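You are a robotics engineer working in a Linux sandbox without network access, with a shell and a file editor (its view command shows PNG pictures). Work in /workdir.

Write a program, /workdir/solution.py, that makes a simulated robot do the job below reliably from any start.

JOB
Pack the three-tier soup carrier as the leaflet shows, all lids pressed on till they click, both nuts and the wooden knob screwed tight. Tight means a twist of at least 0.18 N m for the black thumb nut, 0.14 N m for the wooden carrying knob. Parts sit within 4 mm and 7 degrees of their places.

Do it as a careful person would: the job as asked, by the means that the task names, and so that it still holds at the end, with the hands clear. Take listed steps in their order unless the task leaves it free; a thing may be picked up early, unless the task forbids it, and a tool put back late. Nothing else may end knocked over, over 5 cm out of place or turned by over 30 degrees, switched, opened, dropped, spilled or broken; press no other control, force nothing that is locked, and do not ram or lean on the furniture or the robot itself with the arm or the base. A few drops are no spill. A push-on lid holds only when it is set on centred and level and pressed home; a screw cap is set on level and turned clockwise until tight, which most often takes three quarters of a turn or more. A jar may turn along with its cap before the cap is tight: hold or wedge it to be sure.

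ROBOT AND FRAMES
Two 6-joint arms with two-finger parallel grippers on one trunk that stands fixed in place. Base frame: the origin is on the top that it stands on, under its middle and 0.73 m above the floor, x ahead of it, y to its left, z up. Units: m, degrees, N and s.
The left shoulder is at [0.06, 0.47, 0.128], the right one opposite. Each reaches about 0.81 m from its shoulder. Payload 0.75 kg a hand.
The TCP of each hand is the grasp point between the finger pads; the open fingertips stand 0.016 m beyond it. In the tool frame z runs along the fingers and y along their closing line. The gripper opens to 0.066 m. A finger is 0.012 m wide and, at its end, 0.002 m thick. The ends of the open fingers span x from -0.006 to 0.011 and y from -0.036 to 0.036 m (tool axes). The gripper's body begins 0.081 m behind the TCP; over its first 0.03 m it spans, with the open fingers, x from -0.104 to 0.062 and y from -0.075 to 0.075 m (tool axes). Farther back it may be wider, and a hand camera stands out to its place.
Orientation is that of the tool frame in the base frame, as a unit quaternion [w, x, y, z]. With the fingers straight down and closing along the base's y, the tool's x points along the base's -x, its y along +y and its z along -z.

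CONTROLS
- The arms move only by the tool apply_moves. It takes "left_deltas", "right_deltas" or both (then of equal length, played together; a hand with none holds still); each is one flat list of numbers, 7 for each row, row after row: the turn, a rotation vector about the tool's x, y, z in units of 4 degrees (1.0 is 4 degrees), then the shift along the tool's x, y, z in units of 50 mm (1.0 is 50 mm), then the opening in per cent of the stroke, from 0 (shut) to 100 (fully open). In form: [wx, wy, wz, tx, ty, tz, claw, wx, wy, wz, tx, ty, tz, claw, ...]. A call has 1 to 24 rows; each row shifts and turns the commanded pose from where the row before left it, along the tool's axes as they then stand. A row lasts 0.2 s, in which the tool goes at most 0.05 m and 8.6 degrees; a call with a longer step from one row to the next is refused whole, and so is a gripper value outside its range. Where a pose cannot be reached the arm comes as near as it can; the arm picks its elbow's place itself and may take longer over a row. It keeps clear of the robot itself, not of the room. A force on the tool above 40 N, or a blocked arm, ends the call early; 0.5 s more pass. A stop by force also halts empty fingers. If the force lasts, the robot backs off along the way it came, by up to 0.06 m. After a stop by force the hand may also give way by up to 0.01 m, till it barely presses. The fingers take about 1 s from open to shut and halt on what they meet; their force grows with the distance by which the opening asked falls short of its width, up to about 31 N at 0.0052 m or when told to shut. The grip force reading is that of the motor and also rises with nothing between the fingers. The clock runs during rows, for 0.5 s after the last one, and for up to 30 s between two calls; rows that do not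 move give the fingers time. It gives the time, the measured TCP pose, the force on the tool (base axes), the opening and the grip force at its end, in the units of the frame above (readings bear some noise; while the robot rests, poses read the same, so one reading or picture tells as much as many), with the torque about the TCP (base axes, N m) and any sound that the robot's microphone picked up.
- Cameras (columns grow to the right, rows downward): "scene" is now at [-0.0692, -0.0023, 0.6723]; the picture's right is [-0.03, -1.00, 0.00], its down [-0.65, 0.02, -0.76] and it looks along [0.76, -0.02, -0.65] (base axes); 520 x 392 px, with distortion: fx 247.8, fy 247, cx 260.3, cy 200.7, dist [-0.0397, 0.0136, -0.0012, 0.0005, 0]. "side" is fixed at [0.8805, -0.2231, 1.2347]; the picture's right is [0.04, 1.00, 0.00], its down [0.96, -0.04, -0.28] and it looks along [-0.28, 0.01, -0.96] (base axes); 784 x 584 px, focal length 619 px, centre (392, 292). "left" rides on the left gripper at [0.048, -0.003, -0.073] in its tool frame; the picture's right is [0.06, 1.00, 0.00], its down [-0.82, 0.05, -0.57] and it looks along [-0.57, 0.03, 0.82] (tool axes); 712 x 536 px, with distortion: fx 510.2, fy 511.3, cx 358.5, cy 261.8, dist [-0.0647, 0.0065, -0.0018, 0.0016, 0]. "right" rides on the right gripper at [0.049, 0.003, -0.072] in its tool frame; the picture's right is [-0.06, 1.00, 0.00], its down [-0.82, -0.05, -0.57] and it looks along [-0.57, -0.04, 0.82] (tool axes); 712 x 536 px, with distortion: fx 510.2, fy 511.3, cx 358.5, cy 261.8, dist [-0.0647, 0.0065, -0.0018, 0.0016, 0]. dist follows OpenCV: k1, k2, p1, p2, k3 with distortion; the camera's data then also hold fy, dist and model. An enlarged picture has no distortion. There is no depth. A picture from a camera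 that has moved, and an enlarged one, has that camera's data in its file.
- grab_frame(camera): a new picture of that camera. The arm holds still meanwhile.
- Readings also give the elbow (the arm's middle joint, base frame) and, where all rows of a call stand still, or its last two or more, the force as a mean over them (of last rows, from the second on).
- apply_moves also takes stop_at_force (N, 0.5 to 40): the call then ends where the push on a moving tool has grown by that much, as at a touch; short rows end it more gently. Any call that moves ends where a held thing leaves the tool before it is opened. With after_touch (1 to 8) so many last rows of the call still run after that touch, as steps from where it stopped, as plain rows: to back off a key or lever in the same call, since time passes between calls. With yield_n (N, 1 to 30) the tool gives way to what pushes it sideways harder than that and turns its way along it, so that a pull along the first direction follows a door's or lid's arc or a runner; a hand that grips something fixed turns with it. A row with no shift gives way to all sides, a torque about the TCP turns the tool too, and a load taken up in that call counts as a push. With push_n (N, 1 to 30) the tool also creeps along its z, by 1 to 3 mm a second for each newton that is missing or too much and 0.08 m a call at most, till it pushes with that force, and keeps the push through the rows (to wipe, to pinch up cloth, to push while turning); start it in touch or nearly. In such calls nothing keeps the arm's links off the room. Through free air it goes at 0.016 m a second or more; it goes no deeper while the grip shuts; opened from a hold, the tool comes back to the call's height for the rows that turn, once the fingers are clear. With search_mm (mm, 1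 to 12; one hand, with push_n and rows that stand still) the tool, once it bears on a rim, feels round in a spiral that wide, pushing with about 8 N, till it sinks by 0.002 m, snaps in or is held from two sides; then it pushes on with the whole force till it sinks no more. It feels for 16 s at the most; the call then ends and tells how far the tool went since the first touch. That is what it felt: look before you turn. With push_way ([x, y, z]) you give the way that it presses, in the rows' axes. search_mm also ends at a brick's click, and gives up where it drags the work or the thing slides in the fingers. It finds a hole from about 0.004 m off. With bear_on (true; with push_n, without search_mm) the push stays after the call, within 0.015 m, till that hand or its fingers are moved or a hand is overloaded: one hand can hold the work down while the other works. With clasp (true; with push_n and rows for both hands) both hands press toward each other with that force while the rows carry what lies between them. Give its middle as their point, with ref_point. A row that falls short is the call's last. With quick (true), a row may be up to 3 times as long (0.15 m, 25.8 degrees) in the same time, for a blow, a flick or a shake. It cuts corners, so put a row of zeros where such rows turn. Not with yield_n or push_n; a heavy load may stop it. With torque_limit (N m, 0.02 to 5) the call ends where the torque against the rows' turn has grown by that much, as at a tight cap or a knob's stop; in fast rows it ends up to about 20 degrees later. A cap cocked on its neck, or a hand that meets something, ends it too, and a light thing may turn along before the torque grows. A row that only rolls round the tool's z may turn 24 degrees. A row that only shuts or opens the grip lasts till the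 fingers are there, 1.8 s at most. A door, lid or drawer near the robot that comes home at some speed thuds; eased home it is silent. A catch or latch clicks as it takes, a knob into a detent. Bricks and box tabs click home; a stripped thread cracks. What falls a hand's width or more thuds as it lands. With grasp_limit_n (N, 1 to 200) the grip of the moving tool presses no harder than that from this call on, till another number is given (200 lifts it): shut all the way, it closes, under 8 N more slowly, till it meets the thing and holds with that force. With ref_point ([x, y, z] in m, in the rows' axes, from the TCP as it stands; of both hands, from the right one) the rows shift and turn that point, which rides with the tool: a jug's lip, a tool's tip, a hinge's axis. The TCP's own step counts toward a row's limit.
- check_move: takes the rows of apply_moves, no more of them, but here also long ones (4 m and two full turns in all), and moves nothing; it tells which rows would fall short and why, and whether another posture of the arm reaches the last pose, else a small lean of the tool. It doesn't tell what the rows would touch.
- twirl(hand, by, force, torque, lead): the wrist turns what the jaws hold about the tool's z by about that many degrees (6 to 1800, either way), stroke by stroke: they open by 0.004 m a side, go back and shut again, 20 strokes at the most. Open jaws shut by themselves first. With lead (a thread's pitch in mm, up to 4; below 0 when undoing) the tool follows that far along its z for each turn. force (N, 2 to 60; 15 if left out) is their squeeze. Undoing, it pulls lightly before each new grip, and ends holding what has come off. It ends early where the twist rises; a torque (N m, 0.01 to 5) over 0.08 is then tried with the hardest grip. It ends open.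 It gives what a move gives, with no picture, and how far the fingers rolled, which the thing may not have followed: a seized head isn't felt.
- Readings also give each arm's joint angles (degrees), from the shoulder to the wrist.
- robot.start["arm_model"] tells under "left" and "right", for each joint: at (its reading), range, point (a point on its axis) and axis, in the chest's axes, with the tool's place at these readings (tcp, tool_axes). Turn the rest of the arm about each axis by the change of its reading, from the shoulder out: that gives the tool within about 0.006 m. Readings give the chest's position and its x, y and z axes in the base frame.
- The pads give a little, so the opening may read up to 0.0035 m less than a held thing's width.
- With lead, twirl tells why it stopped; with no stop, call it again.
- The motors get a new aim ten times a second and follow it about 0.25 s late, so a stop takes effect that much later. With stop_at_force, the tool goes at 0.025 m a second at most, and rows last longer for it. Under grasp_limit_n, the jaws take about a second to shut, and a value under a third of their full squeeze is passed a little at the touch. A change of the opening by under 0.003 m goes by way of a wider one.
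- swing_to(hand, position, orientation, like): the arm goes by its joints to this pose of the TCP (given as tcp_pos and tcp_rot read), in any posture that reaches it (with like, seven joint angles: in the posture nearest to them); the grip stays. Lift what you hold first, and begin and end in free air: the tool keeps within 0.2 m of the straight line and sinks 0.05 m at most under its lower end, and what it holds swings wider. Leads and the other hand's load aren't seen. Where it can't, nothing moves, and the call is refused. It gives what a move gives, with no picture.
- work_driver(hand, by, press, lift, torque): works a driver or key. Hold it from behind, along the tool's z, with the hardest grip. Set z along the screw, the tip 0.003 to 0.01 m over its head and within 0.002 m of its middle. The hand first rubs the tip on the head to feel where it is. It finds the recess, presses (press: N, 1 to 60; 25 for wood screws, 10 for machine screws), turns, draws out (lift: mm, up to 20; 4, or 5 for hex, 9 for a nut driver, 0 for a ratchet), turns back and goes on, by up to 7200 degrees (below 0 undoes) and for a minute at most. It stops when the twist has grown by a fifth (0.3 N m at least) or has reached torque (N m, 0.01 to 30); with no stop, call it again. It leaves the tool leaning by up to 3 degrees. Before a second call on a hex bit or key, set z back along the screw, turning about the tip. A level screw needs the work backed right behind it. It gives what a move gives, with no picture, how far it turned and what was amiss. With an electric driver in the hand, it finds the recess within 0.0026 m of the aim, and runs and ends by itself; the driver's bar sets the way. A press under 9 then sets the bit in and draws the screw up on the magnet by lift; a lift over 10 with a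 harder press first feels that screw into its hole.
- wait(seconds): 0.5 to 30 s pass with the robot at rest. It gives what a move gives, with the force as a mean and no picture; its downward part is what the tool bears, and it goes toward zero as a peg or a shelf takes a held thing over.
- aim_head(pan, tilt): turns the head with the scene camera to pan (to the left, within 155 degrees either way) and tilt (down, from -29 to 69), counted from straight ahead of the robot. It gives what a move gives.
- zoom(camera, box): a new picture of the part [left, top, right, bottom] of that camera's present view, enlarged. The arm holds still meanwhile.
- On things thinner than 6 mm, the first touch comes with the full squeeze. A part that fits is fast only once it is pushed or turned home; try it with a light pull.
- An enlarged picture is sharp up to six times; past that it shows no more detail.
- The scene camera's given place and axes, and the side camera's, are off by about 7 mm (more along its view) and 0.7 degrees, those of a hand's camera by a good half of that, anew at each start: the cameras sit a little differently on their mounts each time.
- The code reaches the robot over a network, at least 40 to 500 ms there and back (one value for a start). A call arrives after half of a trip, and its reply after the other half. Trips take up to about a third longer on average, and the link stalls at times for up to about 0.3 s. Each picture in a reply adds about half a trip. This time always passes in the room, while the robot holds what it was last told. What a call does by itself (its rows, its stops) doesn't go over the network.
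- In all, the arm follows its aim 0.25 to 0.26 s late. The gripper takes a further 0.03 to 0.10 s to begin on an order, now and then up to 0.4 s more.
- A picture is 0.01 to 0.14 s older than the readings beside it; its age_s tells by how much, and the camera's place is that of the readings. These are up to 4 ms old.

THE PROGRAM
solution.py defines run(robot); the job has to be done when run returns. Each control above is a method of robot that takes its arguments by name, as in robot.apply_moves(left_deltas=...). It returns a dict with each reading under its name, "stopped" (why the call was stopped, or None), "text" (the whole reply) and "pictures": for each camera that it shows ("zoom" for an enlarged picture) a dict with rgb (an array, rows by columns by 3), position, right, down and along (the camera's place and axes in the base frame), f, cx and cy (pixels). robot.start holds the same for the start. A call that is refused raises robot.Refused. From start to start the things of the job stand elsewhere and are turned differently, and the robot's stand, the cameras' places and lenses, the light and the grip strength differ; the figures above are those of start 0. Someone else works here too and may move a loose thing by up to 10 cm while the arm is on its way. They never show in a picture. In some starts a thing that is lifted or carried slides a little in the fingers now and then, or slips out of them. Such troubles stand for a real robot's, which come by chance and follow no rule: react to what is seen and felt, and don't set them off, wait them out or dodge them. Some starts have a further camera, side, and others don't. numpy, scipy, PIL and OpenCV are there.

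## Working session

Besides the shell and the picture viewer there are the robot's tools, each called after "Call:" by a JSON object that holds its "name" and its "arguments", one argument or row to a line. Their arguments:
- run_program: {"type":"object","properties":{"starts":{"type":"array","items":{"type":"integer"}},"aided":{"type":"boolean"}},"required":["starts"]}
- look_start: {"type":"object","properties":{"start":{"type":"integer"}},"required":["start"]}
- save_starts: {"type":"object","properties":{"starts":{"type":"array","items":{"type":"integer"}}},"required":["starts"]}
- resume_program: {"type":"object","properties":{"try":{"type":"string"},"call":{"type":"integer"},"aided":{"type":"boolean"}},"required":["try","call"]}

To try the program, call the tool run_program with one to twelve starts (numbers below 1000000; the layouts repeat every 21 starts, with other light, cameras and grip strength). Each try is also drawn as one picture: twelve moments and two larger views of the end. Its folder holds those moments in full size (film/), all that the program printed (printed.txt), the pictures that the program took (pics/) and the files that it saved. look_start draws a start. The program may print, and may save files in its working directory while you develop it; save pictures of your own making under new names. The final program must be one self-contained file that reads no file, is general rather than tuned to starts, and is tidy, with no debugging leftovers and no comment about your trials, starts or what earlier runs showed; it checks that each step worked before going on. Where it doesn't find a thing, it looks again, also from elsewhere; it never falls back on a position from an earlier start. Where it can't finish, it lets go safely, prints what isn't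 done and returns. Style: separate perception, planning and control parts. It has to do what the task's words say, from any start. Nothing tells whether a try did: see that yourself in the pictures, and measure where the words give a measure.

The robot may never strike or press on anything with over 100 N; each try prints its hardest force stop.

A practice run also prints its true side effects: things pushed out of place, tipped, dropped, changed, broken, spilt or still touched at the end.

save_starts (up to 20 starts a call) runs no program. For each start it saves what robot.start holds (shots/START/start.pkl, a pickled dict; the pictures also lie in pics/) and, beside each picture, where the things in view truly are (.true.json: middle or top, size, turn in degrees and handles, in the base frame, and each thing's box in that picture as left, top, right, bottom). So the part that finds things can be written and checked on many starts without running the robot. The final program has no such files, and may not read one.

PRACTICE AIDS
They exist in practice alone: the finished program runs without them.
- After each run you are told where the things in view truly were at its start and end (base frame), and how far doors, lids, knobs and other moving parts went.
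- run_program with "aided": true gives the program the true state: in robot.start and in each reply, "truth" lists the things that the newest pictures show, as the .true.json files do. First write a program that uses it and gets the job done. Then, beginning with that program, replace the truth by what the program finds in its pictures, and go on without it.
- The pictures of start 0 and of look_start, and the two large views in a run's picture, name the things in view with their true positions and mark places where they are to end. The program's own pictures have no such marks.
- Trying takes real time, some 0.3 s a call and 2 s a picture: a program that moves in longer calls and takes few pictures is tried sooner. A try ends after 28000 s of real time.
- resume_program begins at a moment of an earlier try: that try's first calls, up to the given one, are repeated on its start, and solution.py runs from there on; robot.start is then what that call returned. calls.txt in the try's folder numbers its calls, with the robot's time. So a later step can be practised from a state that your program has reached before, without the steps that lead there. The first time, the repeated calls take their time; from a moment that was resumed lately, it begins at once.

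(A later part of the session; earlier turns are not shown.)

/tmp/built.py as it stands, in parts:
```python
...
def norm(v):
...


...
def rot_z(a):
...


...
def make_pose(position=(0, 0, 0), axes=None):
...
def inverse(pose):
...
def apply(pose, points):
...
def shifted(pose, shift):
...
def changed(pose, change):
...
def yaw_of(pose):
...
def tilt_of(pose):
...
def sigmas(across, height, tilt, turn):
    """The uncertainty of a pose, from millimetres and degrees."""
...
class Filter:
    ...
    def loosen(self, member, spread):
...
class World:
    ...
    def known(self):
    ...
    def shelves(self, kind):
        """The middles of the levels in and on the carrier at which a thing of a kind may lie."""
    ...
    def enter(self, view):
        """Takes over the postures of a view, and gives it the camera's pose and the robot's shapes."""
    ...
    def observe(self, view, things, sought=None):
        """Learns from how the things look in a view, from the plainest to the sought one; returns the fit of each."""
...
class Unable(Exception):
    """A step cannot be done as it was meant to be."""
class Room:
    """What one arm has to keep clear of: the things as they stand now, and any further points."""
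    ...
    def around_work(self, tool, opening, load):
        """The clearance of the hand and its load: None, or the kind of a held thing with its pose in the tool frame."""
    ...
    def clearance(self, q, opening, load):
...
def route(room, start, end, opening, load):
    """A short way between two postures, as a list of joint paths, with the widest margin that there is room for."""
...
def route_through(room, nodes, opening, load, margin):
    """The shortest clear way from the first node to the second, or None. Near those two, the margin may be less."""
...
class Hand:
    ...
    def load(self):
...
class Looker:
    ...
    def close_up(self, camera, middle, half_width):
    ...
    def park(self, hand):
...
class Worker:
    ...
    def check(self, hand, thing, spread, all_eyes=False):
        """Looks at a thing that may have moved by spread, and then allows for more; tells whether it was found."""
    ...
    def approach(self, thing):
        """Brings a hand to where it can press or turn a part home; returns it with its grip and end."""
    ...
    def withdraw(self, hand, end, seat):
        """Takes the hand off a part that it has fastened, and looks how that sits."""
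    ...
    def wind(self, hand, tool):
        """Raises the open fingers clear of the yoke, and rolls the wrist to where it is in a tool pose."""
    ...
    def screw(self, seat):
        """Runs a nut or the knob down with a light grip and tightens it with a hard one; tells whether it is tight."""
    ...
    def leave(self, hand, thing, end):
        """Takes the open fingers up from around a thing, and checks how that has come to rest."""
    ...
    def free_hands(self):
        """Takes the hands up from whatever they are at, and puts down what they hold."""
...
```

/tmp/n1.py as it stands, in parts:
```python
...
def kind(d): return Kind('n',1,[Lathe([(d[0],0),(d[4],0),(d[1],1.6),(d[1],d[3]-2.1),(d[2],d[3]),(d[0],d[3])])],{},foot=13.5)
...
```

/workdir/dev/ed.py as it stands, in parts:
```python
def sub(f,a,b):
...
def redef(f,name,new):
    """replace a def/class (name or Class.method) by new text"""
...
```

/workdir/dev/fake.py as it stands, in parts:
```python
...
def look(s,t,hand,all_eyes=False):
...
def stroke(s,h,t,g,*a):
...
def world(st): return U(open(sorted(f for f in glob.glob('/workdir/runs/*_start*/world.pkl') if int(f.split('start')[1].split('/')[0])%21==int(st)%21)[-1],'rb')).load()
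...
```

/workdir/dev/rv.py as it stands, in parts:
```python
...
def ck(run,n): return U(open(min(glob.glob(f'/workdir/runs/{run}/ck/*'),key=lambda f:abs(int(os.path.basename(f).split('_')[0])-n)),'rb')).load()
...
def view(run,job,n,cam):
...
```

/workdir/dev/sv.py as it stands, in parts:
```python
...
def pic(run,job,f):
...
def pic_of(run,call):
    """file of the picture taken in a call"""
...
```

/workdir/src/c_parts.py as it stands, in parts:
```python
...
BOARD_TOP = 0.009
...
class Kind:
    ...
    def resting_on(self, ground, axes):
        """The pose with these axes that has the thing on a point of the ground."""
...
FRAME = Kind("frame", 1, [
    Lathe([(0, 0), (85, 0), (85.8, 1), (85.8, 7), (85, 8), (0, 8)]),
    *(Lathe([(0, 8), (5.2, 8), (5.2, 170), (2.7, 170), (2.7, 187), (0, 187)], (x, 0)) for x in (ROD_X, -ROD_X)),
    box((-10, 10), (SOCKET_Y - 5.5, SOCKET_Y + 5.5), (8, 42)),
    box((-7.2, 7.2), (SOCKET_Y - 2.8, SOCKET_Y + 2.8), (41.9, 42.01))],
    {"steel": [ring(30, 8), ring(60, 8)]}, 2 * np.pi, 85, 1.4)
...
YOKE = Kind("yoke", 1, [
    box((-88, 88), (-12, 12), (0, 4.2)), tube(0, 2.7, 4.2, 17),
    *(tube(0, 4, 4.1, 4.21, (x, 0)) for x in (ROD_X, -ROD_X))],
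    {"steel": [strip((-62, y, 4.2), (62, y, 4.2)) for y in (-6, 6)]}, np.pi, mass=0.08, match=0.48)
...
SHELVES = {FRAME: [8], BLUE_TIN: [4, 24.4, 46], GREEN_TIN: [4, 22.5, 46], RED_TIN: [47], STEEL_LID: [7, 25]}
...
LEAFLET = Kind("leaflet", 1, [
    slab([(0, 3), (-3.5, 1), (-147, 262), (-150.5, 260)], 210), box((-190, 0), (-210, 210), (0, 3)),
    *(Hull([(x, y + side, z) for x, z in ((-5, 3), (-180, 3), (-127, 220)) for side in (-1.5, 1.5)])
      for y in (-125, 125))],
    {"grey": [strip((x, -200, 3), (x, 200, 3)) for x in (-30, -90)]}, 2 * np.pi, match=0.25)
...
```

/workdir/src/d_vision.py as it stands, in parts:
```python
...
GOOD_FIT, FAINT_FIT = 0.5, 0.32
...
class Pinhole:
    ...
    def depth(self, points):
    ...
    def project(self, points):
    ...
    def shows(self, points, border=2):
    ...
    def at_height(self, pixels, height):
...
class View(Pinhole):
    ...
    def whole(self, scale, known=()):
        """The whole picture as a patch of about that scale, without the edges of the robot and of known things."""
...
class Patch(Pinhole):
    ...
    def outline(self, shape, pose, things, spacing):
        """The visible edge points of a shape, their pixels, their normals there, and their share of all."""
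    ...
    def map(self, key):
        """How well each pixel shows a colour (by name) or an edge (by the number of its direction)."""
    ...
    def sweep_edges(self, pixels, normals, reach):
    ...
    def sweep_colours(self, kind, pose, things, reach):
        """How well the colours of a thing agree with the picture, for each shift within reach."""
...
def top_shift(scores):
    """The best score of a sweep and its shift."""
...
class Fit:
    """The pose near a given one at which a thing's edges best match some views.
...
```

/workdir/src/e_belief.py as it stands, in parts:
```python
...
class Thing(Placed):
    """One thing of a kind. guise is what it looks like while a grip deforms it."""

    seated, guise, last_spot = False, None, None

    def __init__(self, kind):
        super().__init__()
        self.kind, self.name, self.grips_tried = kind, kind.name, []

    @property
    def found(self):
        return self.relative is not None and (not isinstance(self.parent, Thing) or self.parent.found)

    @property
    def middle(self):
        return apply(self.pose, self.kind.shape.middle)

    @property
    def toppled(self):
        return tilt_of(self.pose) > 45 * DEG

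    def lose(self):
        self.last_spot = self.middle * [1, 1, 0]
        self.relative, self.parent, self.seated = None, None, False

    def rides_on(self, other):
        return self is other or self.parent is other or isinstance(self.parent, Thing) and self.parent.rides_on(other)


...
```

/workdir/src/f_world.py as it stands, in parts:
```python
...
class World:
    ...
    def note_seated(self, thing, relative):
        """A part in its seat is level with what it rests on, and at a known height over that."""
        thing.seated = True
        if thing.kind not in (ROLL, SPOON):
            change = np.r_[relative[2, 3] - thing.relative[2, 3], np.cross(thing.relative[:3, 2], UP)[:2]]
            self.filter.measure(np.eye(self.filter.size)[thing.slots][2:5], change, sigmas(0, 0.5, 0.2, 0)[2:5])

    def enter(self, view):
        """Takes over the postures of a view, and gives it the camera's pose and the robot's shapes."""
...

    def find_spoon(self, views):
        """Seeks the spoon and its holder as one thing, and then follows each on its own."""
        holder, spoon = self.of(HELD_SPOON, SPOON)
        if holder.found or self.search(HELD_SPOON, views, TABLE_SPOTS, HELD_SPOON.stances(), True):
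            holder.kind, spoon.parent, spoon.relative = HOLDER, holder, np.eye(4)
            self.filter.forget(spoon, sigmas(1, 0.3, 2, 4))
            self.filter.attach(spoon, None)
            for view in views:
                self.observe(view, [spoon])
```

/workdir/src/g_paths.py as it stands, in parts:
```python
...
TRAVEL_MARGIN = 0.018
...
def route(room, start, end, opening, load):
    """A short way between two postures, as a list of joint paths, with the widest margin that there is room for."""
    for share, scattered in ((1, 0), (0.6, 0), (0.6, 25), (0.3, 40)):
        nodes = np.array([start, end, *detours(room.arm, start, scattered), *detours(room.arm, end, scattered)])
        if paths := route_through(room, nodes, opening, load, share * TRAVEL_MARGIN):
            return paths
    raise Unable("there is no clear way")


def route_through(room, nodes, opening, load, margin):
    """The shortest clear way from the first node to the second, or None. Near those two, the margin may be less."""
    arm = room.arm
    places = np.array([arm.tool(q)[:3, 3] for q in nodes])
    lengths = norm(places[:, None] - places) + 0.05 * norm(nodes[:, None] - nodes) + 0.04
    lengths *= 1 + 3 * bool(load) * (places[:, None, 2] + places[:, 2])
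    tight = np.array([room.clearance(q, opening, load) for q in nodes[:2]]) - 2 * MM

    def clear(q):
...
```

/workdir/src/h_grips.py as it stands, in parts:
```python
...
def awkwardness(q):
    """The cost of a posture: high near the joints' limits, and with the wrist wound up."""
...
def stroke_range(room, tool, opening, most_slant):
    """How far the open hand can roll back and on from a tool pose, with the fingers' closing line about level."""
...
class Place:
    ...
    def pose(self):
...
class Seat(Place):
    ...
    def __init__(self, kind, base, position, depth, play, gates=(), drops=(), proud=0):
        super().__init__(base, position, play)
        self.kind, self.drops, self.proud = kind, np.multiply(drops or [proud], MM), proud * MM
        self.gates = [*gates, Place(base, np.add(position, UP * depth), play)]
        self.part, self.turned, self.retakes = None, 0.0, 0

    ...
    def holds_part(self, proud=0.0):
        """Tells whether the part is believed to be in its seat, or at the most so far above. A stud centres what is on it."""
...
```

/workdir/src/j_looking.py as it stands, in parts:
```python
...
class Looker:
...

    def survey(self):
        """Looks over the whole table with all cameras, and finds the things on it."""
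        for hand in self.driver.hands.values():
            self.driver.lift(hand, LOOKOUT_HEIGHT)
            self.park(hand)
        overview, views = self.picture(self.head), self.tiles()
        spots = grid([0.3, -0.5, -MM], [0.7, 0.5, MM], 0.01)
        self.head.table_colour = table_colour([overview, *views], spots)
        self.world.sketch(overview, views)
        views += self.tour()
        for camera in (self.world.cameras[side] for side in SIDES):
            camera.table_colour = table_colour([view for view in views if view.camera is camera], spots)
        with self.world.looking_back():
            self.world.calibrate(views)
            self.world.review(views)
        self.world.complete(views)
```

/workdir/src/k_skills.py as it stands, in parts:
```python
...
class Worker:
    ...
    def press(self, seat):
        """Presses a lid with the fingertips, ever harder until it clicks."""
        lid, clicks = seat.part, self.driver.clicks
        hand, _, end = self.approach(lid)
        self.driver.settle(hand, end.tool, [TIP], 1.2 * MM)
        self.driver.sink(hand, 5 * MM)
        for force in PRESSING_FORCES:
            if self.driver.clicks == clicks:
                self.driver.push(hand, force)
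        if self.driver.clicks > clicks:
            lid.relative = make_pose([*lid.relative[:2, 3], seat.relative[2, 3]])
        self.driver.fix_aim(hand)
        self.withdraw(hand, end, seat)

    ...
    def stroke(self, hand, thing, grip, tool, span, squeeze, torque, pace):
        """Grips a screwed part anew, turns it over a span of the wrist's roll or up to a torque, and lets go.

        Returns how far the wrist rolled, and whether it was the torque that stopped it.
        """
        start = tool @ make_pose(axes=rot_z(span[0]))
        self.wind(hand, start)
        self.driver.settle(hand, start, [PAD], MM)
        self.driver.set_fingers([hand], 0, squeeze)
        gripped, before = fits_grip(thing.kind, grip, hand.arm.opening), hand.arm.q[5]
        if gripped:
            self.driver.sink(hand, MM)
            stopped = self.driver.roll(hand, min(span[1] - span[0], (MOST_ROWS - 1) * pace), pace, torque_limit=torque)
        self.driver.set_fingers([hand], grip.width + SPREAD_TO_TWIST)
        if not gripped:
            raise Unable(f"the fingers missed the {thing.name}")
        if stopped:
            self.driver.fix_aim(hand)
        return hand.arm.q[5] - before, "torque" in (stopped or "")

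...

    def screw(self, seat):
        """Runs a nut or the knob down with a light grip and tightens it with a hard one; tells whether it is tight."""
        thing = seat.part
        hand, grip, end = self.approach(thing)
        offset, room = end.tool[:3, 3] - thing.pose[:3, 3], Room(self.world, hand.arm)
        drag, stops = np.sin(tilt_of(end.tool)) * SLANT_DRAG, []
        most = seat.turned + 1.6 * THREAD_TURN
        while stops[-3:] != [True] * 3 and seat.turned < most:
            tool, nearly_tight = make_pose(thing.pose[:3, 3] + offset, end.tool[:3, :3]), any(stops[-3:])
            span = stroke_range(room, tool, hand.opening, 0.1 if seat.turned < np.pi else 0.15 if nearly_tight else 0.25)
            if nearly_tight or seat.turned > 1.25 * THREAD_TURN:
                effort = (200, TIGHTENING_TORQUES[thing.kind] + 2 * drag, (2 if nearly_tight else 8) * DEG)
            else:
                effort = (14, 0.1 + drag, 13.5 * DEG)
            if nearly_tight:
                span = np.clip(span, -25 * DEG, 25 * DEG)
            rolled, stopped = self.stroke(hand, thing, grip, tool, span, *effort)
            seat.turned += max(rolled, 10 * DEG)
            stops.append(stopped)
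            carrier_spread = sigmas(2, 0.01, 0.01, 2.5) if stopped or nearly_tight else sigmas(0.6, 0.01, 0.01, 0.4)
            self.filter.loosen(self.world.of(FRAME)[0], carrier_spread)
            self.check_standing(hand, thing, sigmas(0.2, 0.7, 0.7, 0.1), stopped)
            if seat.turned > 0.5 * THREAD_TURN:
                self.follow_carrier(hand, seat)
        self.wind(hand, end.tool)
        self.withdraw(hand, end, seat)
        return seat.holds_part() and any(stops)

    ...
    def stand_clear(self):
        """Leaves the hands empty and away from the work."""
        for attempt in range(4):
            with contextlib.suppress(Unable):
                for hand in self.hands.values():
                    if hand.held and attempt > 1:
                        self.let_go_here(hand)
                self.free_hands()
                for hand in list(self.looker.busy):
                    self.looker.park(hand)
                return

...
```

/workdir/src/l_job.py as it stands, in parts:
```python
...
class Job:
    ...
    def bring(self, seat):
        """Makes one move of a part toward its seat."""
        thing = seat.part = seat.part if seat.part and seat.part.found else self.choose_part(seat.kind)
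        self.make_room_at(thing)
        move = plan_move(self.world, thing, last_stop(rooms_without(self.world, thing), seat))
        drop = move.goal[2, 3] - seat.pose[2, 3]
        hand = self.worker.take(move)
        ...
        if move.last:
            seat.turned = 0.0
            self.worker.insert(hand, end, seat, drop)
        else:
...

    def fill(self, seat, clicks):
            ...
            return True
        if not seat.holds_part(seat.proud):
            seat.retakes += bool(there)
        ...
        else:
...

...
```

View /tmp/m.png

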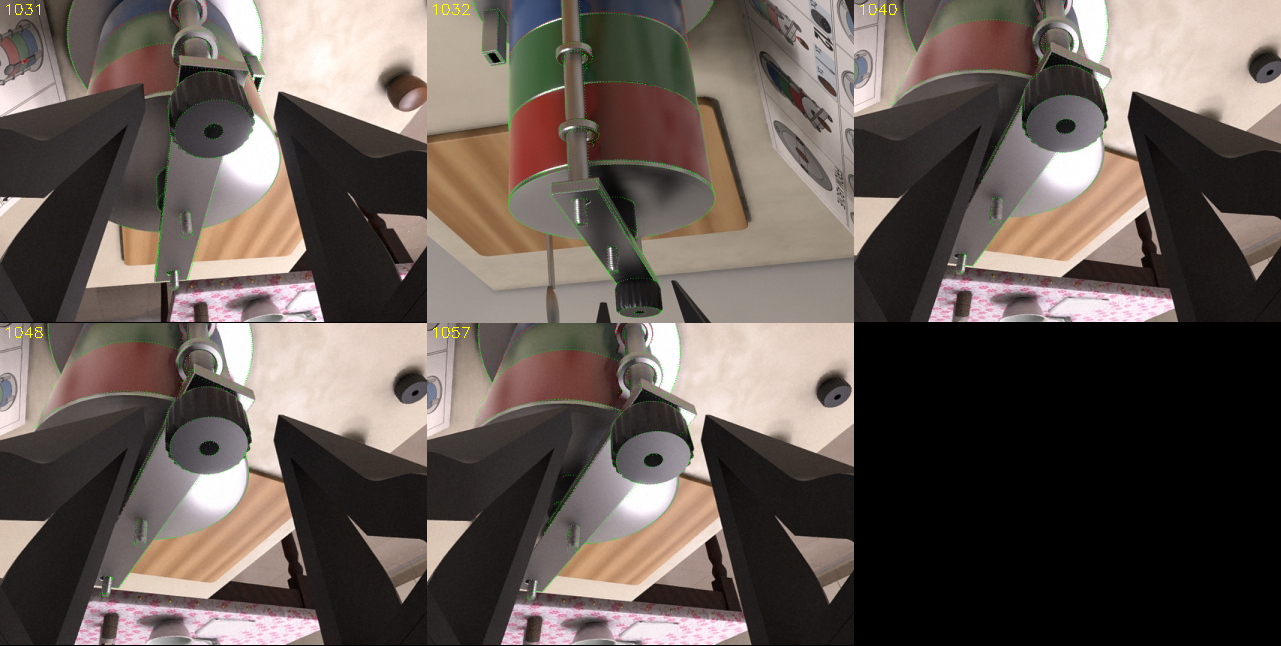

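```bash
cd /workdir && cp -r src /tmp/src_041 && grep -n "TIN" src/c_parts.py | head; grep -n "clearance(\|around_work(\|route(" src/*.py dev/*.py | cut -c1-150; grep -n "follow_carrier\|stroke\|glimpses" dev/*.py | cut -c1-220; cat > /tmp/e.py <<'E'
from ed import *
sub('e','''    """One thing of a kind. guise is what it looks like while a grip deforms it."""

    seated, guise, last_spot = False, None, None''','''    """One thing of a kind. guise is what it looks like in a grip, home the pose on its parent that it can no longer leave."""

    seated, guise, home, last_spot = False, None, None, None''')
sub('e','self.relative, self.parent, self.seated = None, None, False','self.relative, self.parent, self.home, self.seated = None, None, None, False')
sub('f','''sigmas(0, 0.5, 0.2, 0)[2:5])
''','''sigmas(0, 0.5, 0.2, 0)[2:5])
        thing.home = thing.relative
''')
redef('f','World.glimpses','''    def glimpses_near(self, view, kind, pose):
        """Yields a score and a middle wherever the view hints at a thing that is only shifted from a pose."""
        middle = apply(pose, kind.shape.middle)
        if view.shows(middle, -SEARCH_CELL / 2 * view.f / norm(middle - view.eye)):
            patch = view.whole(view.depth(middle) / view.f / max(kind.radius / 25, 1.2 * MM), self.known())
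            reach = int(0.6 * SEARCH_CELL * patch.f / patch.depth(middle))
            scores = patch.sweep_colours(kind, pose, None, reach)
            if scores.max() > 0.4:
                scores = scores * patch.sweep_edges(*patch.outline(kind.shape, pose, None, 4)[1:3], reach)
                tops = (scores == cv2.dilate(scores, np.ones((15, 15)))) & (scores > max(0.6 * scores.max(), 0.05))
                for row, column in np.argwhere(tops)[:6]:
                    yield scores[row, column], patch.at_height(patch.project(middle) + [column - reach, row - reach], middle[2])

    def glimpses(self, view, kind, spots, stances):
        """Yields a score, a middle and axes wherever the view hints at a thing near one of the spots or in the carrier."""
        grounds = [(*spot, BOARD_TOP / 2) for spot in spots[np.argsort(spots @ view.pose[:2, 2])]] + self.shelves(kind)
        for ground, axes in itertools.product(grounds, stances):
            for score, middle in self.glimpses_near(view, kind, kind.resting_on(ground, axes)):
                if np.all((TABLE_LOW < middle[:2]) & (middle[:2] < TABLE_HIGH)) or kind is LEAFLET:
                    yield score, middle, axes
''') if 0 else None
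E
./py /tmp/e.py; sed -n 58,94p src/d_vision.py; sed -n 120,145p src/d_vision.py;  sed -n 175,234p src/d_vision.py
```

```text
74:BLUE_TIN = tin("blue tin", "blue", [box((-57.6, 57.6), (-1.1, 1.1), (5, 24.4)),
76:GREEN_TIN = tin("green tin", "green", [*(tube(22.5, 25, 5, 10.1, (x, 0)) for x in (28, -28)),
78:RED_TIN = tin("red tin", "red", [tube(0, 57.6, 7, 31)], 0.3, yellow=[ring(20, 31), ring(42, 31)])
107:PART_KINDS = (FRAME, BLUE_TIN, GREEN_TIN, RED_TIN, STEEL_LID, YOKE, SPOON, POT_LID, POT, ROLL, KNOB, PHIAL, NUT)
110:SHELVES = {FRAME: [8], BLUE_TIN: [4, 24.4, 46], GREEN_TIN: [4, 22.5, 46], RED_TIN: [47], STEEL_LID: [7, 25]}
src/g_paths.py:64:    def around_work(self, tool, opening, load):
src/g_paths.py:72:    def clearance(self, q, opening, load):
src/g_paths.py:73:        return min(self.around_work(self.arm.tool(q), opening, load), self.around_links(q))
src/g_paths.py:112:            if room.around_work(arm.tool(q), arm.opening, load) > TRAVEL_MARGIN / 2:
src/g_paths.py:121:        if q is None or room.clearance(q, room.arm.opening, load) < 2 * MM:
src/g_paths.py:153:def route(room, start, end, opening, load):
src/g_paths.py:168:    tight = np.array([room.clearance(q, opening, load) for q in nodes[:2]]) - 2 * MM
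src/g_paths.py:172:        return room.clearance(q, opening, load) > min(margin, *(tight + margin * away / 0.15))
src/h_grips.py:348:        if awkwardness(q) < 2 and room.clearance(q, FULL_OPENING, None) > TRAVEL_MARGIN:
src/i_control.py:169:        paths = route(Room(self.world, hand.arm), hand.arm.q, q, max(hand.opening, hand.arm.opening), hand.load)
dev/inject.py:13:            path=np.vstack(route(Room(s.world,hand.arm),hand.arm.q,posture_for(hand.arm,goal),hand.arm.opening,hand.load))
dev/e1.py:2:sub('f','''        hints = sorted(((*hint, view) for view in views for hint in self.glimpses(view, kind, spots, stances)),
dev/e1.py:6:''','''        hints = [(*hint, view) for view in views for hint in self.glimpses(view, kind, spots, stances)]
dev/e5.py:43:sub('f','def glimpses(self, view, kind, spots, stances):','def glimpses(self, view, kind, spots, stances):')
dev/fake.py:45:os_=Worker.stroke
dev/fake.py:46:def stroke(s,h,t,g,*a):
dev/fake.py:50:  Driver.__init__=dinit;Looker.__init__=linit;Looker.survey=lambda s:0;Looker.look=look;Looker.find_again=find_again;S.nomark=True;Looker.seek=lambda *a:0;Driver.push=lambda s,*a:setattr(s,'clicks',s.click
dev/fake.py:61:    L=open('log.txt').read();print(st,'calls',S.n,'cpu',round(time.time()-t),'moves',L.count('MOVE'),'strokes',L.count('stroke '),re.findall(r'FAKE (.)',L),dict(collections.Counter(l.split('UNABLE ')[1].sp
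dev/harness.py:70:wrapm(Worker,'stroke',None,lambda c,r,s,h,t,g,tool,span,*e:log('  stroke',np.array(span)/DEG,e[0],'%.2f'%e[1],'-> %.0f'%(r[0]/DEG),r[1],t.relative[:3,3]/MM,s.world.of(FRAME)[0].pose[:2,3]/MM))
dev/q59b.py:4:    W.enter(v);g=sorted(W.glimpses(v,HELD_SPOON,TABLE_SPOTS,HELD_SPOON.stances()),key=rank,reverse=True)[:1];H+=[(*x,v) for x in g]
dev/sp.py:11:    W.enter(v);g=sorted(W.glimpses(v,HELD_SPOON,TABLE_SPOTS,HELD_SPOON.stances()),key=rank,reverse=True)[:2]
dev/strk.py:7:        m=re.search(r'stroke \[(\S+) (\S+)\] (\d+) (\S+) -> (\S+) (\w+)',l)
class View(Pinhole):
    """A picture, with the arms' joints and openings at its time."""

    def __init__(self, picture, camera, postures):
        self.camera, self.postures = camera, postures
        self.f, self.centre = picture["f"], np.array([picture["cx"], picture["cy"]]) - 0.5
        self.rgb = np.asarray(picture["rgb"], np.uint8)
        if np.any(picture.get("dist", 0)):
            lens, plain = (np.array([[self.f, 0, self.centre[0]], [0, fy, self.centre[1]], [0, 0, 1]])
                           for fy in (picture.get("fy", self.f), self.f))
            maps = cv2.initUndistortRectifyMap(lens, np.array(picture["dist"]), None, plain, self.size, cv2.CV_32FC1)
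            self.rgb = cv2.remap(self.rgb, *maps, cv2.INTER_CUBIC, borderMode=cv2.BORDER_REPLICATE)
        self.pose = read_camera_pose(picture)
        self.robot = []

    def whole(self, scale, known=()):
        """The whole picture as a patch of about that scale, without the edges of the robot and of known things."""
        patch = whole_patch(self, min(round(2 * np.log2(scale)), 0), tuple(known))
        patch.pose = self.pose
        return patch

    def past_robot(self):
        """A coarse picture that is 0 where the view shows the robot, and else 1."""
        pixels = np.stack(np.meshgrid(*(np.arange(4, side, 8) for side in self.size)), -1)
        return self.visible(self.at_height(pixels.reshape(-1, 2), 0), []).reshape(pixels.shape[:2]).astype(np.uint8)

    def visible(self, points, things):
        """Tells which points are in the picture and hidden neither by things nor by the robot."""
        seen = self.shows(points)
        for solids, margin in ((things, {}), (self.robot, {"margin": HAND_MARGIN})):
            for shape, pose in solids:
                if seen.any():
                    seen[seen] = ~shape.hides(pose, self.eye, points[seen], **margin)
        return seen


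class Patch(Pinhole):
    """A part of a view, scaled down, in which edges and colours are sought."""

    def __init__(self, view, low, high, scale):
        self.view, self.pose = view, view.pose
        self.rgb = cv2.resize(view.rgb[low[1]:high[1], low[0]:high[0]].astype(np.float32), None,
                              fx=scale, fy=scale, interpolation=cv2.INTER_AREA)
        self.f, self.centre = view.f * scale, (view.centre - low + 0.5) * scale - 0.5
        smooth = cv2.transform(cv2.GaussianBlur(self.rgb, (0, 0), 0.8), OPPONENT_COLOURS)
        self.gradients = [cv2.Sobel(smooth, -1, dx, 1 - dx, scale=1 / 8) for dx in (1, 0)]
        self.maps, self.masks = {}, [1] * DIRECTIONS

    def visible(self, points, things):
        """Tells which points the patch shows past the things; with None for things, all count as shown."""
        return np.ones(len(points), bool) if things is None else self.view.visible(points, things) & self.shows(points)

    def outline(self, shape, pose, things, spacing):
        """The visible edge points of a shape, their pixels, their normals there, and their share of all."""
        points, tangents = shape.edges(pose, self.eye, spacing * norm(apply(pose, shape.middle) - self.eye) / self.f)
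        own = ~shape.hides(pose, self.eye, points)
        seen = self.visible(points[own], things)
        points, tangents = points[own][seen], tangents[own][seen]
        pixels = self.project(points)
        normals = unit(self.project(points + 1e-4 * tangents) - pixels)[:, ::-1] * [1, -1]
        return points, pixels, normals, len(points) / max(len(seen), 1)

    def sweep(self, keys, pixels, reach):
        """The sum of the maps at the pixels, for each shift of them within reach."""
        total = np.zeros((2 * reach + 1, 2 * reach + 1), np.float32)
        for key, (x, y) in zip(keys, np.rint(pixels).astype(int) - reach):
            piece = self.map(key)[max(y, 0):max(y + len(total), 0), max(x, 0):max(x + len(total), 0)]
            top, left = max(-y, 0), max(-x, 0)
            total[top:top + piece.shape[0], left:left + piece.shape[1]] += piece
        return total

    def sweep_edges(self, pixels, normals, reach):
        return self.sweep(directions(normals), pixels, reach) / max(len(pixels), 1)

    def sweep_colours(self, kind, pose, things, reach):
        """How well the colours of a thing agree with the picture, for each shift within reach."""
        agreement = np.ones((2 * reach + 1, 2 * reach + 1))
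        for colour, points in kind.paints.items():
            points = apply(pose, points)
            points = points[~kind.shape.hides(pose, self.eye, points) & self.visible(points, things)]
            agreement *= (self.sweep([colour] * len(points), self.project(points), reach) + 0.5) / (len(points) + 1)
        return agreement ** (1 / max(len(kind.paints), 1))


@functools.lru_cache(maxsize=3)
def whole_patch(view, half_octaves, known):
    patch = Patch(view, np.zeros(2, int), view.size, 2 ** (half_octaves / 2))
    masks = np.tile(cv2.resize(view.past_robot, patch.size), (DIRECTIONS, 1, 1))
    for thing in known:
        if patch.shows(apply(thing.pose, thing.kind.surface)).any():
            _, pixels, normals, _ = patch.outline(thing.kind.shape, thing.pose, [], 3)
            for turn in (-1, 0, 1):
                masks[((directions(normals) + turn) % DIRECTIONS, *np.rint(pixels).astype(int).T[::-1])] = 0
    patch.masks = [cv2.erode(mask, np.ones((7, 7))) for mask in masks]
    return patch


def in_the_way(view, things, middle, radius):
    """Those of the things that may hide something of a ball."""
    way, span = unit(middle - view.eye), norm(middle - view.eye)
    offsets = [apply(pose, shape.middle) - view.eye for shape, pose in things]
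    return [thing for thing, offset in zip(things, offsets)
            if norm(offset - way * np.clip(offset @ way, 0, span)) < thing[0].radius + radius]


def patch_around(view, kind, pose, border, grain):
    """The patch that shows a thing with a border, at about grain a pixel; None if it is out of view."""
    points = apply(pose, kind.surface[::3])
    points = points[view.shows(points)]
    if len(points) < 8:
        return None
    pixel = np.median(view.depth(points)) / view.f
    scale = min(pixel / grain, 1.0)
    return Patch(view, *view.bounds(points, border / pixel + 10 / scale), scale)


def top_shift(scores):
    """The best score of a sweep and its shift."""
    row, column = np.unravel_index(scores.argmax(), scores.shape)
    return scores[row, column], np.array([column, row]) - len(scores) // 2
```

```bash
cd /workdir && cat > /tmp/e.py <<'E'
from ed import *
open('/workdir/src/d_vision.py','a').write('''

def best_stand(view, pose, things):
    """The pose, shifted and turned on the table, at which the things that stand on it best match the view."""
    patch, best = view.whole(view.depth(pose[:3, 3]) / view.f / (2 * MM)), (0.0, pose)
    for turn in np.arange(-60, 61, 4) * DEG:
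        turned = pose @ make_pose(axes=rot_z(turn))
        solids = [(shape, turned @ inverse(pose) @ place) for shape, place in things]
        outlines = (patch.outline(*solid, [other for other in solids if other is not solid], 2)[:3] for solid in solids)
        points, pixels, normals = map(np.vstack, zip(*outlines))
        if len(points) > 40:
            middle = points.mean(0)
            score, shift = top_shift(patch.sweep_edges(pixels, normals, int(0.1 * patch.f / patch.depth(middle))))
            best = max(best, (score, shifted(turned, patch.at_height(patch.project(middle) + shift, middle[2]) - middle)), key=rank)
    return best[1]
''')
sub('f','''    def find_spoon(self, views):''','''    def find_carrier(self, view):
        """Seeks the packed frame where it was and around there; tells whether it was found."""
        def match():
            prior = np.diag(sigmas(1.5, 1, 0.3, 1.5) ** 2)
            fits = [Fit([view], part.kind, part.pose, prior, self.solids(but=part)) for part in parts]
            return sum(fit.quality * fit.seen for fit in fits) / max(sum(fit.seen for fit in fits), 0.35 * len(fits))

        self.enter(view)
        for thing in (thing for thing in self.known() if thing.home is not None):
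            thing.relative = thing.home
        frame, *_ = parts = [thing for thing in self.of(*SHELVES, YOKE) if thing.seated]
        before, score = frame.relative, match()
        for _ in range(3):
            frame.relative = best_stand(view, frame.pose, [(part.kind.shape, part.pose) for part in parts])
        if match() > max(score + 0.03, GOOD_FIT):
            self.filter.loosen(frame, sigmas(3, 0.01, 0.01, 3))
            return True
        frame.relative = before
        self.filter.loosen(frame, sigmas(1.5, 0.01, 0.01, 1.5))
        return score > GOOD_FIT

    def find_spoon(self, views):''')
sub('j','''    def survey(self):''','''    def find_carrier(self):
        """Makes sure of where the carrier stands, which a mishap may have shifted and turned."""
        frame = self.world.of(FRAME)[0]
        for parked in ([], list(self.busy)):
            for hand in parked:
                self.park(hand)
            if self.world.find_carrier(self.close_up(self.head, frame.middle, 0.2)):
                self.look(frame, next(iter(self.driver.hands.values())), True)
                break
        self.strays = {thing for thing in self.strays if thing.home is None and thing is not frame}

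    def survey(self):''')
sub('k','''        self.free_hands()
        while self.looker.strays:''','''        self.free_hands()
        if self.world.of(FRAME)[0].seated:
            self.looker.find_carrier()
        while self.looker.strays:''')
sub('k','''            lid.relative = make_pose([*lid.relative[:2, 3], seat.relative[2, 3]])''','''            lid.home = lid.relative = make_pose([*lid.relative[:2, 3], seat.relative[2, 3]])''')
sub('k','''        Returns how far the wrist rolled, and whether it was the torque that stopped it.''','''        Returns how far the wrist rolled, and why it was stopped.''')
sub('k','''before, "torque" in (stopped or "")''','''before, stopped or ""''')
redef('k','Worker.follow_carrier','''    def follow_stroke(self, hand, seat, nearly_down):
        """Looks at a screwed part after a stroke. If it is nearly down and has taken the carrier along, that is a stop too."""
        thing, frame = seat.part, self.world.of(FRAME)[0]
        before = frame.pose
        self.filter.loosen(frame, sigmas(2, 0.01, 0.01, 2.5) if any(seat.stops[-4:]) else sigmas(0.6, 0.01, 0.01, 0.4))
        found = self.check(hand, thing, sigmas(0.2, 0.7, 0.7, 0.1), seat.stops[-1])
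        miss = (thing.pose - seat.pose)[:3, 3]
        centred = found and norm(miss[:2]) < 4 * MM
        if nearly_down and (not centred or yaw_of(inverse(before) @ frame.pose) < -2 * DEG):
            seat.stops[-1] = True
        if centred and seat.turned > 0.4 * THREAD_TURN and miss[2] < seat.proud - 2 * MM:
            thing.home = thing.relative
        elif not found or not centred and thing.home is not None:
            self.looker.strays.add(thing)
            raise Unable(f"the {thing.name} is not where it was")
''')
redef('k','Worker.screw','''    def screw(self, seat):
        """Runs a nut or the knob down with a light grip and tightens it with a hard one; tells whether it is tight."""
        thing, stops = seat.part, seat.stops
        hand, grip, end = self.approach(thing)
        offset, drag = end.tool[:3, 3] - thing.pose[:3, 3], np.sin(tilt_of(end.tool)) * SLANT_DRAG
        most = seat.turned + 1.6 * THREAD_TURN
        while stops[-3:] != [True] * 3 and seat.turned < most:
            tool, nearly_tight = make_pose(thing.pose[:3, 3] + offset, end.tool[:3, :3]), any(stops[-3:])
            wobble = 0.1 if seat.turned < np.pi else 0.15 if nearly_tight else 0.25
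            span = stroke_range(Room(self.world, hand.arm), tool, hand.opening, wobble)
            if nearly_tight or seat.turned > 1.25 * THREAD_TURN:
                effort = (200, TIGHTENING_TORQUES[thing.kind] + 2 * drag, (2 if nearly_tight else 8) * DEG)
            else:
                effort = (14, 0.1 + drag, 13.5 * DEG)
            if any(stops[-5:]):
                span = np.clip(span, -25 * DEG, 25 * DEG)
            rolled, stopped = self.stroke(hand, thing, grip, tool, span, *effort)
            seat.turned += max(rolled, 10 * DEG)
            nearly_down = seat.turned > 0.9 * THREAD_TURN and (thing.pose - seat.pose)[2, 3] < 2 * MM
            stops.append("torque" in stopped or bool(stopped and nearly_down))
            self.follow_stroke(hand, seat, nearly_down)
        self.wind(hand, end.tool)
        self.withdraw(hand, end, seat)
        seat.stops = stops[-1:]
        return seat.holds_part() and any(stops)
''')
sub('h','self.part, self.turned, self.retakes = None, 0.0, 0','self.part, self.turned, self.stops, self.retakes = None, 0.0, [], 0')
sub('l','''            seat.turned = 0.0
''','''            seat.turned, seat.stops = 0.0, []
''')
sub('l','if not seat.holds_part(seat.proud):','if not seat.holds_part(seat.proud) and not (there and seat.part.home is not None):')
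# paths with both openings
sub('g','def route(room, start, end, opening, load):','def route(room, start, end, openings, load):')
sub('g','route_through(room, nodes, opening, load, share','route_through(room, nodes, openings, load, share')
sub('g','def route_through(room, nodes, opening, load, margin):','def route_through(room, nodes, openings, load, margin):')
sub('g','''    tight = np.array([room.clearance(q, opening, load) for q in nodes[:2]]) - 2 * MM
''','''    tight = {opening: np.array([room.clearance(q, opening, load) for q in nodes[:2]]) - 2 * MM for opening in openings}
''')
sub('g','return room.clearance(q, opening, load) > min(margin, *(tight + margin * away / 0.15))','return all(room.clearance(q, opening, load) > min(margin, *(tight[opening] + margin * away / 0.15)) for opening in tight)')
sub('i','''        paths = route(Room(self.world, hand.arm), hand.arm.q, q, max(hand.opening, hand.arm.opening), hand.load)
''','''        changing = not hand.held and abs(hand.opening - hand.arm.opening) > 2 * MM
        paths = route(Room(self.world, hand.arm), hand.arm.q, q, [hand.arm.opening, hand.opening][:1 + changing], hand.load)
''')
sub('h','if awkwardness(q) < 2 and room.clearance(q, FULL_OPENING, None) > TRAVEL_MARGIN:','if awkwardness(q) < 2 and min(room.clearance(q, FULL_OPENING, None), room.around_work(pose, 0, None)) > TRAVEL_MARGIN:')
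sub('g','arm.opening, load) > TRAVEL_MARGIN / 2:','arm.opening, load) > 0.8 * TRAVEL_MARGIN:')
E
./py /tmp/e.py; grep -n "def stroke_range" -A16 src/h_grips.py; grep -n "def plan_end" -B22 -A25 src/h_grips.py; grep -n "GOOD_FIT\b.*=" src/d_vision.py; sed -n 40,50p dev/fake.py | cut -c1-400
cat > /tmp/t.py <<'E'
from sv import *
import time
def test(run,n,trip):
    job=ck(run,n);W=job.world;fr=W.of(FRAME)[0]
    for t in W.things:
        if t.seated and t is not fr: t.home=t.relative
    vs={c:pic(run,job,pic_of(run,k)) for c,k in trip.items()}
    v=vs['scene']
    for c in vs:
        if c!='scene':
            a=W.arms[c];p=json.load(open(vs[c].file[:-3]+'json'))
            if 'zoom' not in vs[c].file: v.postures[c]=vs[c].postures[c]
    b=fr.pose;t=time.time();r=W.find_carrier(v);print(run,trip,r,np.round((fr.pose-b)[:3,3]/MM,1),round(yaw_of(inverse(b)@fr.pose)/DEG,1),'%.1fs'%(time.time()-t))
    f=W.observe(v,[t for t in W.known() if t.seated],fr);print('   ',[(t.name,round(x.quality,2),round(x.seen,2)) for t,x in f.items() if x.seen>.2],np.round((fr.pose-b)[:3,3]/MM,1),round(yaw_of(inverse(b)@fr.pose)/DEG,1))
    true=fr.pose;rng=np.random.default_rng(1)
    for k in range(4):
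        fr.relative=changed(true,np.r_[rng.uniform(-.06,.06,2),0,0,0,rng.uniform(-.7,.7)]);r=W.find_carrier(v);print('     ',r,np.round((fr.pose-true)[:2,3]/MM,1),round(yaw_of(inverse(true)@fr.pose)/DEG,1))
test('041_start62',518,dict(right=567,scene=568))
test('041_start62',518,dict(right=582,scene=583))
test('041_start74',870,dict(left=1075,scene=1076))
E
./py /tmp/t.py; grep -n "see scene frame\|see scene blue tin" runs/041_start74/log.txt | head -8 | cut -c1-100
```

```text
328:def stroke_range(room, tool, opening, most_slant):
329-    """How far the open hand can roll back and on from a tool pose, with the fingers' closing line about level."""
330-    ends = []
331-    for way in (-1, 1):
332-        for angle in way * np.arange(10, 161, 5) * DEG:
333-            q = room.arm.joints(rolled := tool @ make_pose(axes=rot_z(angle)))
334-            if q is None or abs(q[5]) > 160 * DEG or abs(rolled[2, 1]) > most_slant or room.around_hand(rolled, opening)[2] < 8 * MM:
335-                break
336-        ends.append(angle - way * 5 * DEG)
337-    return ends
338-
339-
340-def sights(world, arm, thing, middle, points, distances, turnings):
341-    """Yields clear tool poses from which the hand's camera faces a middle, each after the share of points that is hidden."""
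342-    room = Room(world, arm)
343-    others = [*world.solids(but=thing), *(solid for other in world.arms.values() if other is not arm for solid in other.solids())]
344-    for distance, axes in itertools.product(distances, turnings):
263-    if thing.kind is SPOON:
264-        return start.to(finish) - MOVE_COST
265-    if start.by_one_arm_to(finish) <= start.by_a_rest_to(finish):
266-        return 0.0
267-    try:
268-        return max(plan_move(world, thing, finish).cost - start.by_a_rest_to(finish) - MOVE_COST, 0)
269-    except Unable:
270-        return np.inf
271-
272-
273-def hindrance(world, thing):
274-    """The small thing nearby without which a thing that is hard to take would be much easier to take, or None."""
275-    cost = min(first_stop(world, thing).costs.min(), 50)
276-    for other in sorted(world.known(), key=lambda other: norm(other.middle - thing.middle))[1:] if cost > 7 else ():
277-        if other.kind in SMALL_KINDS and not other.parent and norm(other.middle - thing.middle) < 0.16:
278-            cleared = copy.deepcopy(world)
279-            cleared.things[world.things.index(other)].lose()
280-            if first_stop(cleared, cleared.things[world.things.index(thing)]).costs.min() + first_stop(world, other).costs.min() + 3 < cost:
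281-                return other
282-    return None
283-
284-
285:def plan_end(world, arm, thing, poses, grip, spread):
286-    """The best end at one of the poses, as things stand now."""
287-    room = Room(world, arm, thing)
288-    return best_end(room, poses, grip, spread, free_rise(room, thing.kind, poses[0]))
289-
290-
291-def plan_leave(world, move):
292-    """The end at which the held thing comes to its move's goal, as it now lies in the hand."""
293-    thing, grip = move.thing, move.grip._replace(tool=inverse(move.thing.relative))
294-    end = plan_end(world, move.arm, thing, likenesses(thing.kind, move.goal, 0 if move.last else grip.slouch), grip, SPREAD_TO_LEAVE)
295-    if end is not NO_END:
296-        return end
297-    if np.any(np.abs(difference(grip.tool, move.grip.tool)) > sigmas(5, 5, 8, 8) * (2 if thing.kind is SPOON else 1)):
298-        raise Unable(f"the {thing.name} lies askew in the hand")
299-    return move.leave._replace(tool=move.leave.tool @ inverse(move.grip.tool) @ grip.tool)
300-
301-
302-def plan_rest(world, arm, thing, grip):
303-    """The best end at which a held thing can be put down."""
304-    grip = grip._replace(tool=inverse(thing.relative))
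305-    return min([NO_END, *(plan_end(world, arm, thing, likenesses(thing.kind, pose, grip.slouch), grip, SPREAD_TO_LEAVE)
306-                          for pose in resting_places(world, thing, Room(world, arm, thing)))], key=rank)
307-
308-
309-def plan_regrip(world, arm, roll, urgent):
310-    """The tool pose nearby that has the open fingers lowest around a roll, or None. A high grip may squeeze it away."""
20:GOOD_FIT, FAINT_FIT = 0.5, 0.32
        p=t.last_spot[:2]+rng.normal(size=2)*(.03+i*3e-5);g=W.off_board(p)
        if tr.query(p)[0]>t.kind.radius+.008 and (g<-.5*t.kind.radius or g>t.kind.radius) and min(norm(p-a.chain.shoulder[:2]) for a in W.arms.values())<.68: break
    t.relative=make_pose([*p,BOARD_TOP*(g<0)],rot_z(t.yaw0));t.moved=0;log('FOUND',t.name,p/MM)
def dinit(s,robot): s.robot,s.reading,s.world,s.clicks=robot,F.start,W,0;s.hands={a:Hand(h,a) for h,a in W.arms.items()}
def linit(s,d): s.driver,s.world,s.busy,s.strays=d,W,set(),set()
os_=Worker.stroke
def stroke(s,h,t,g,*a):
    F.width=g.width-MM;r=os_(s,h,t,g,*a);t.turned=getattr(t,'turned',0)+r[0];t.relative[2,3]-=r[0]/THREAD_TURN*.0055*(t.turned<THREAD_TURN);return r[0],t.turned>THREAD_TURN
def world(st): return U(open(sorted(f for f in glob.glob('/workdir/runs/*_start*/world.pkl') if int(f.split('start')[1].split('/')[0])%21==int(st)%21)[-1],'rb')).load()
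if __name__=='__main__':
  Driver.__init__=dinit;Looker.__init__=linit;Looker.survey=lambda s:0;Looker.look=look;Looker.find_again=find_again;S.nomark=True;Looker.seek=lambda *a:0;Driver.push=lambda s,*a:setattr(s,'clicks',s.clicks+1);Worker.stroke=stroke
041_start62 {'right': 567, 'scene': 568} True [0.0 0.0 0.0] -0.0 3.4s
    [('blue tin', np.float64(0.65), 0.33), ('green tin', np.float64(0.67), 0.74), ('pot lid', np.float64(0.82), 0.85), ('pot', np.float64(0.22), 0.97), ('frame', np.float64(0.73), 0.61)] [-0.2  0.1 -0.0] 0.1
      True [-1.6  0.6] -0.5
      True [0.1 0.1] 1.8
      True [-0.6 -0.9] -0.0
      True [-0.4 -0.4] -0.9
041_start62 {'right': 582, 'scene': 583} True [  4.0 -22.1  -0.0] -16.0 3.4s
    [('blue tin', np.float64(0.67), 0.28), ('pot', np.float64(0.24), 0.84), ('green tin', np.float64(0.67), 0.63), ('pot lid', np.float64(0.81), 0.8), ('frame', np.float64(0.76), 0.67)] [  5.1 -22.1   0.0] -17.6
      True [-1.6  0.1] -0.5
      True [-1.9  0.1] 1.8
      True [-0.6 -0.1] -0.0
      True [ 0.1 -0.2] -0.9
041_start74 {'left': 1075, 'scene': 1076} True [13.6  0.1  0.0] -8.0 5.2s
    [('red tin', np.float64(0.75), 0.39), ('steel lid', np.float64(0.68), 0.75), ('green tin', np.float64(0.68), 0.2), ('yoke', np.float64(0.59), 0.75), ('frame', np.float64(0.77), 0.24)] [13.4  0.5  0.0] -9.3
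      True [-0.9  0.6] -0.5
      True [1.2 0.7] 1.8
      True [-0.8  0.6] -0.0
      True [-0.1 -0.7] -0.9
28:109 285s     see scene blue tin ok q0.75 v0.57 s2.1 [-0.1 0.9 0.4 0.5 -0.0 0.2] +3
31:114 298s     see scene blue tin ok q0.72 v0.47 s2.1 [0.8 0.1 -0.6 0.3 0.3 -0.1] +1
34:118 302s     see scene blue tin ok q0.73 v0.45 s1.9 [0.4 0.2 -0.2 0.3 0.2 0.0] +1
39:123 306s     see scene blue tin ok q0.73 v0.46 s1.8 [0.6 0.5 -0.6 0.3 0.2 0.0] +2
43:127 310s     see scene blue tin ok q0.73 v0.43 s1.8 [0.1 0.1 -0.0 0.3 0.2 0.0] +3
48:132 314s     see scene blue tin ok q0.73 v0.43 s1.5 [-0.3 0.5 0.1 0.2 0.1 0.1] +3
53:140 330s     see scene blue tin ok q0.75 v0.97 s1.7 [-0.2 0.3 1.1 0.1 -0.1 -0.1] +5
712:1132 2107s     see scene frame ok q0.52 v0.52 s1.5 [1.9 0.1 -1.8 0.0 0.0 0.1] +2 blue tin q0.43 
```

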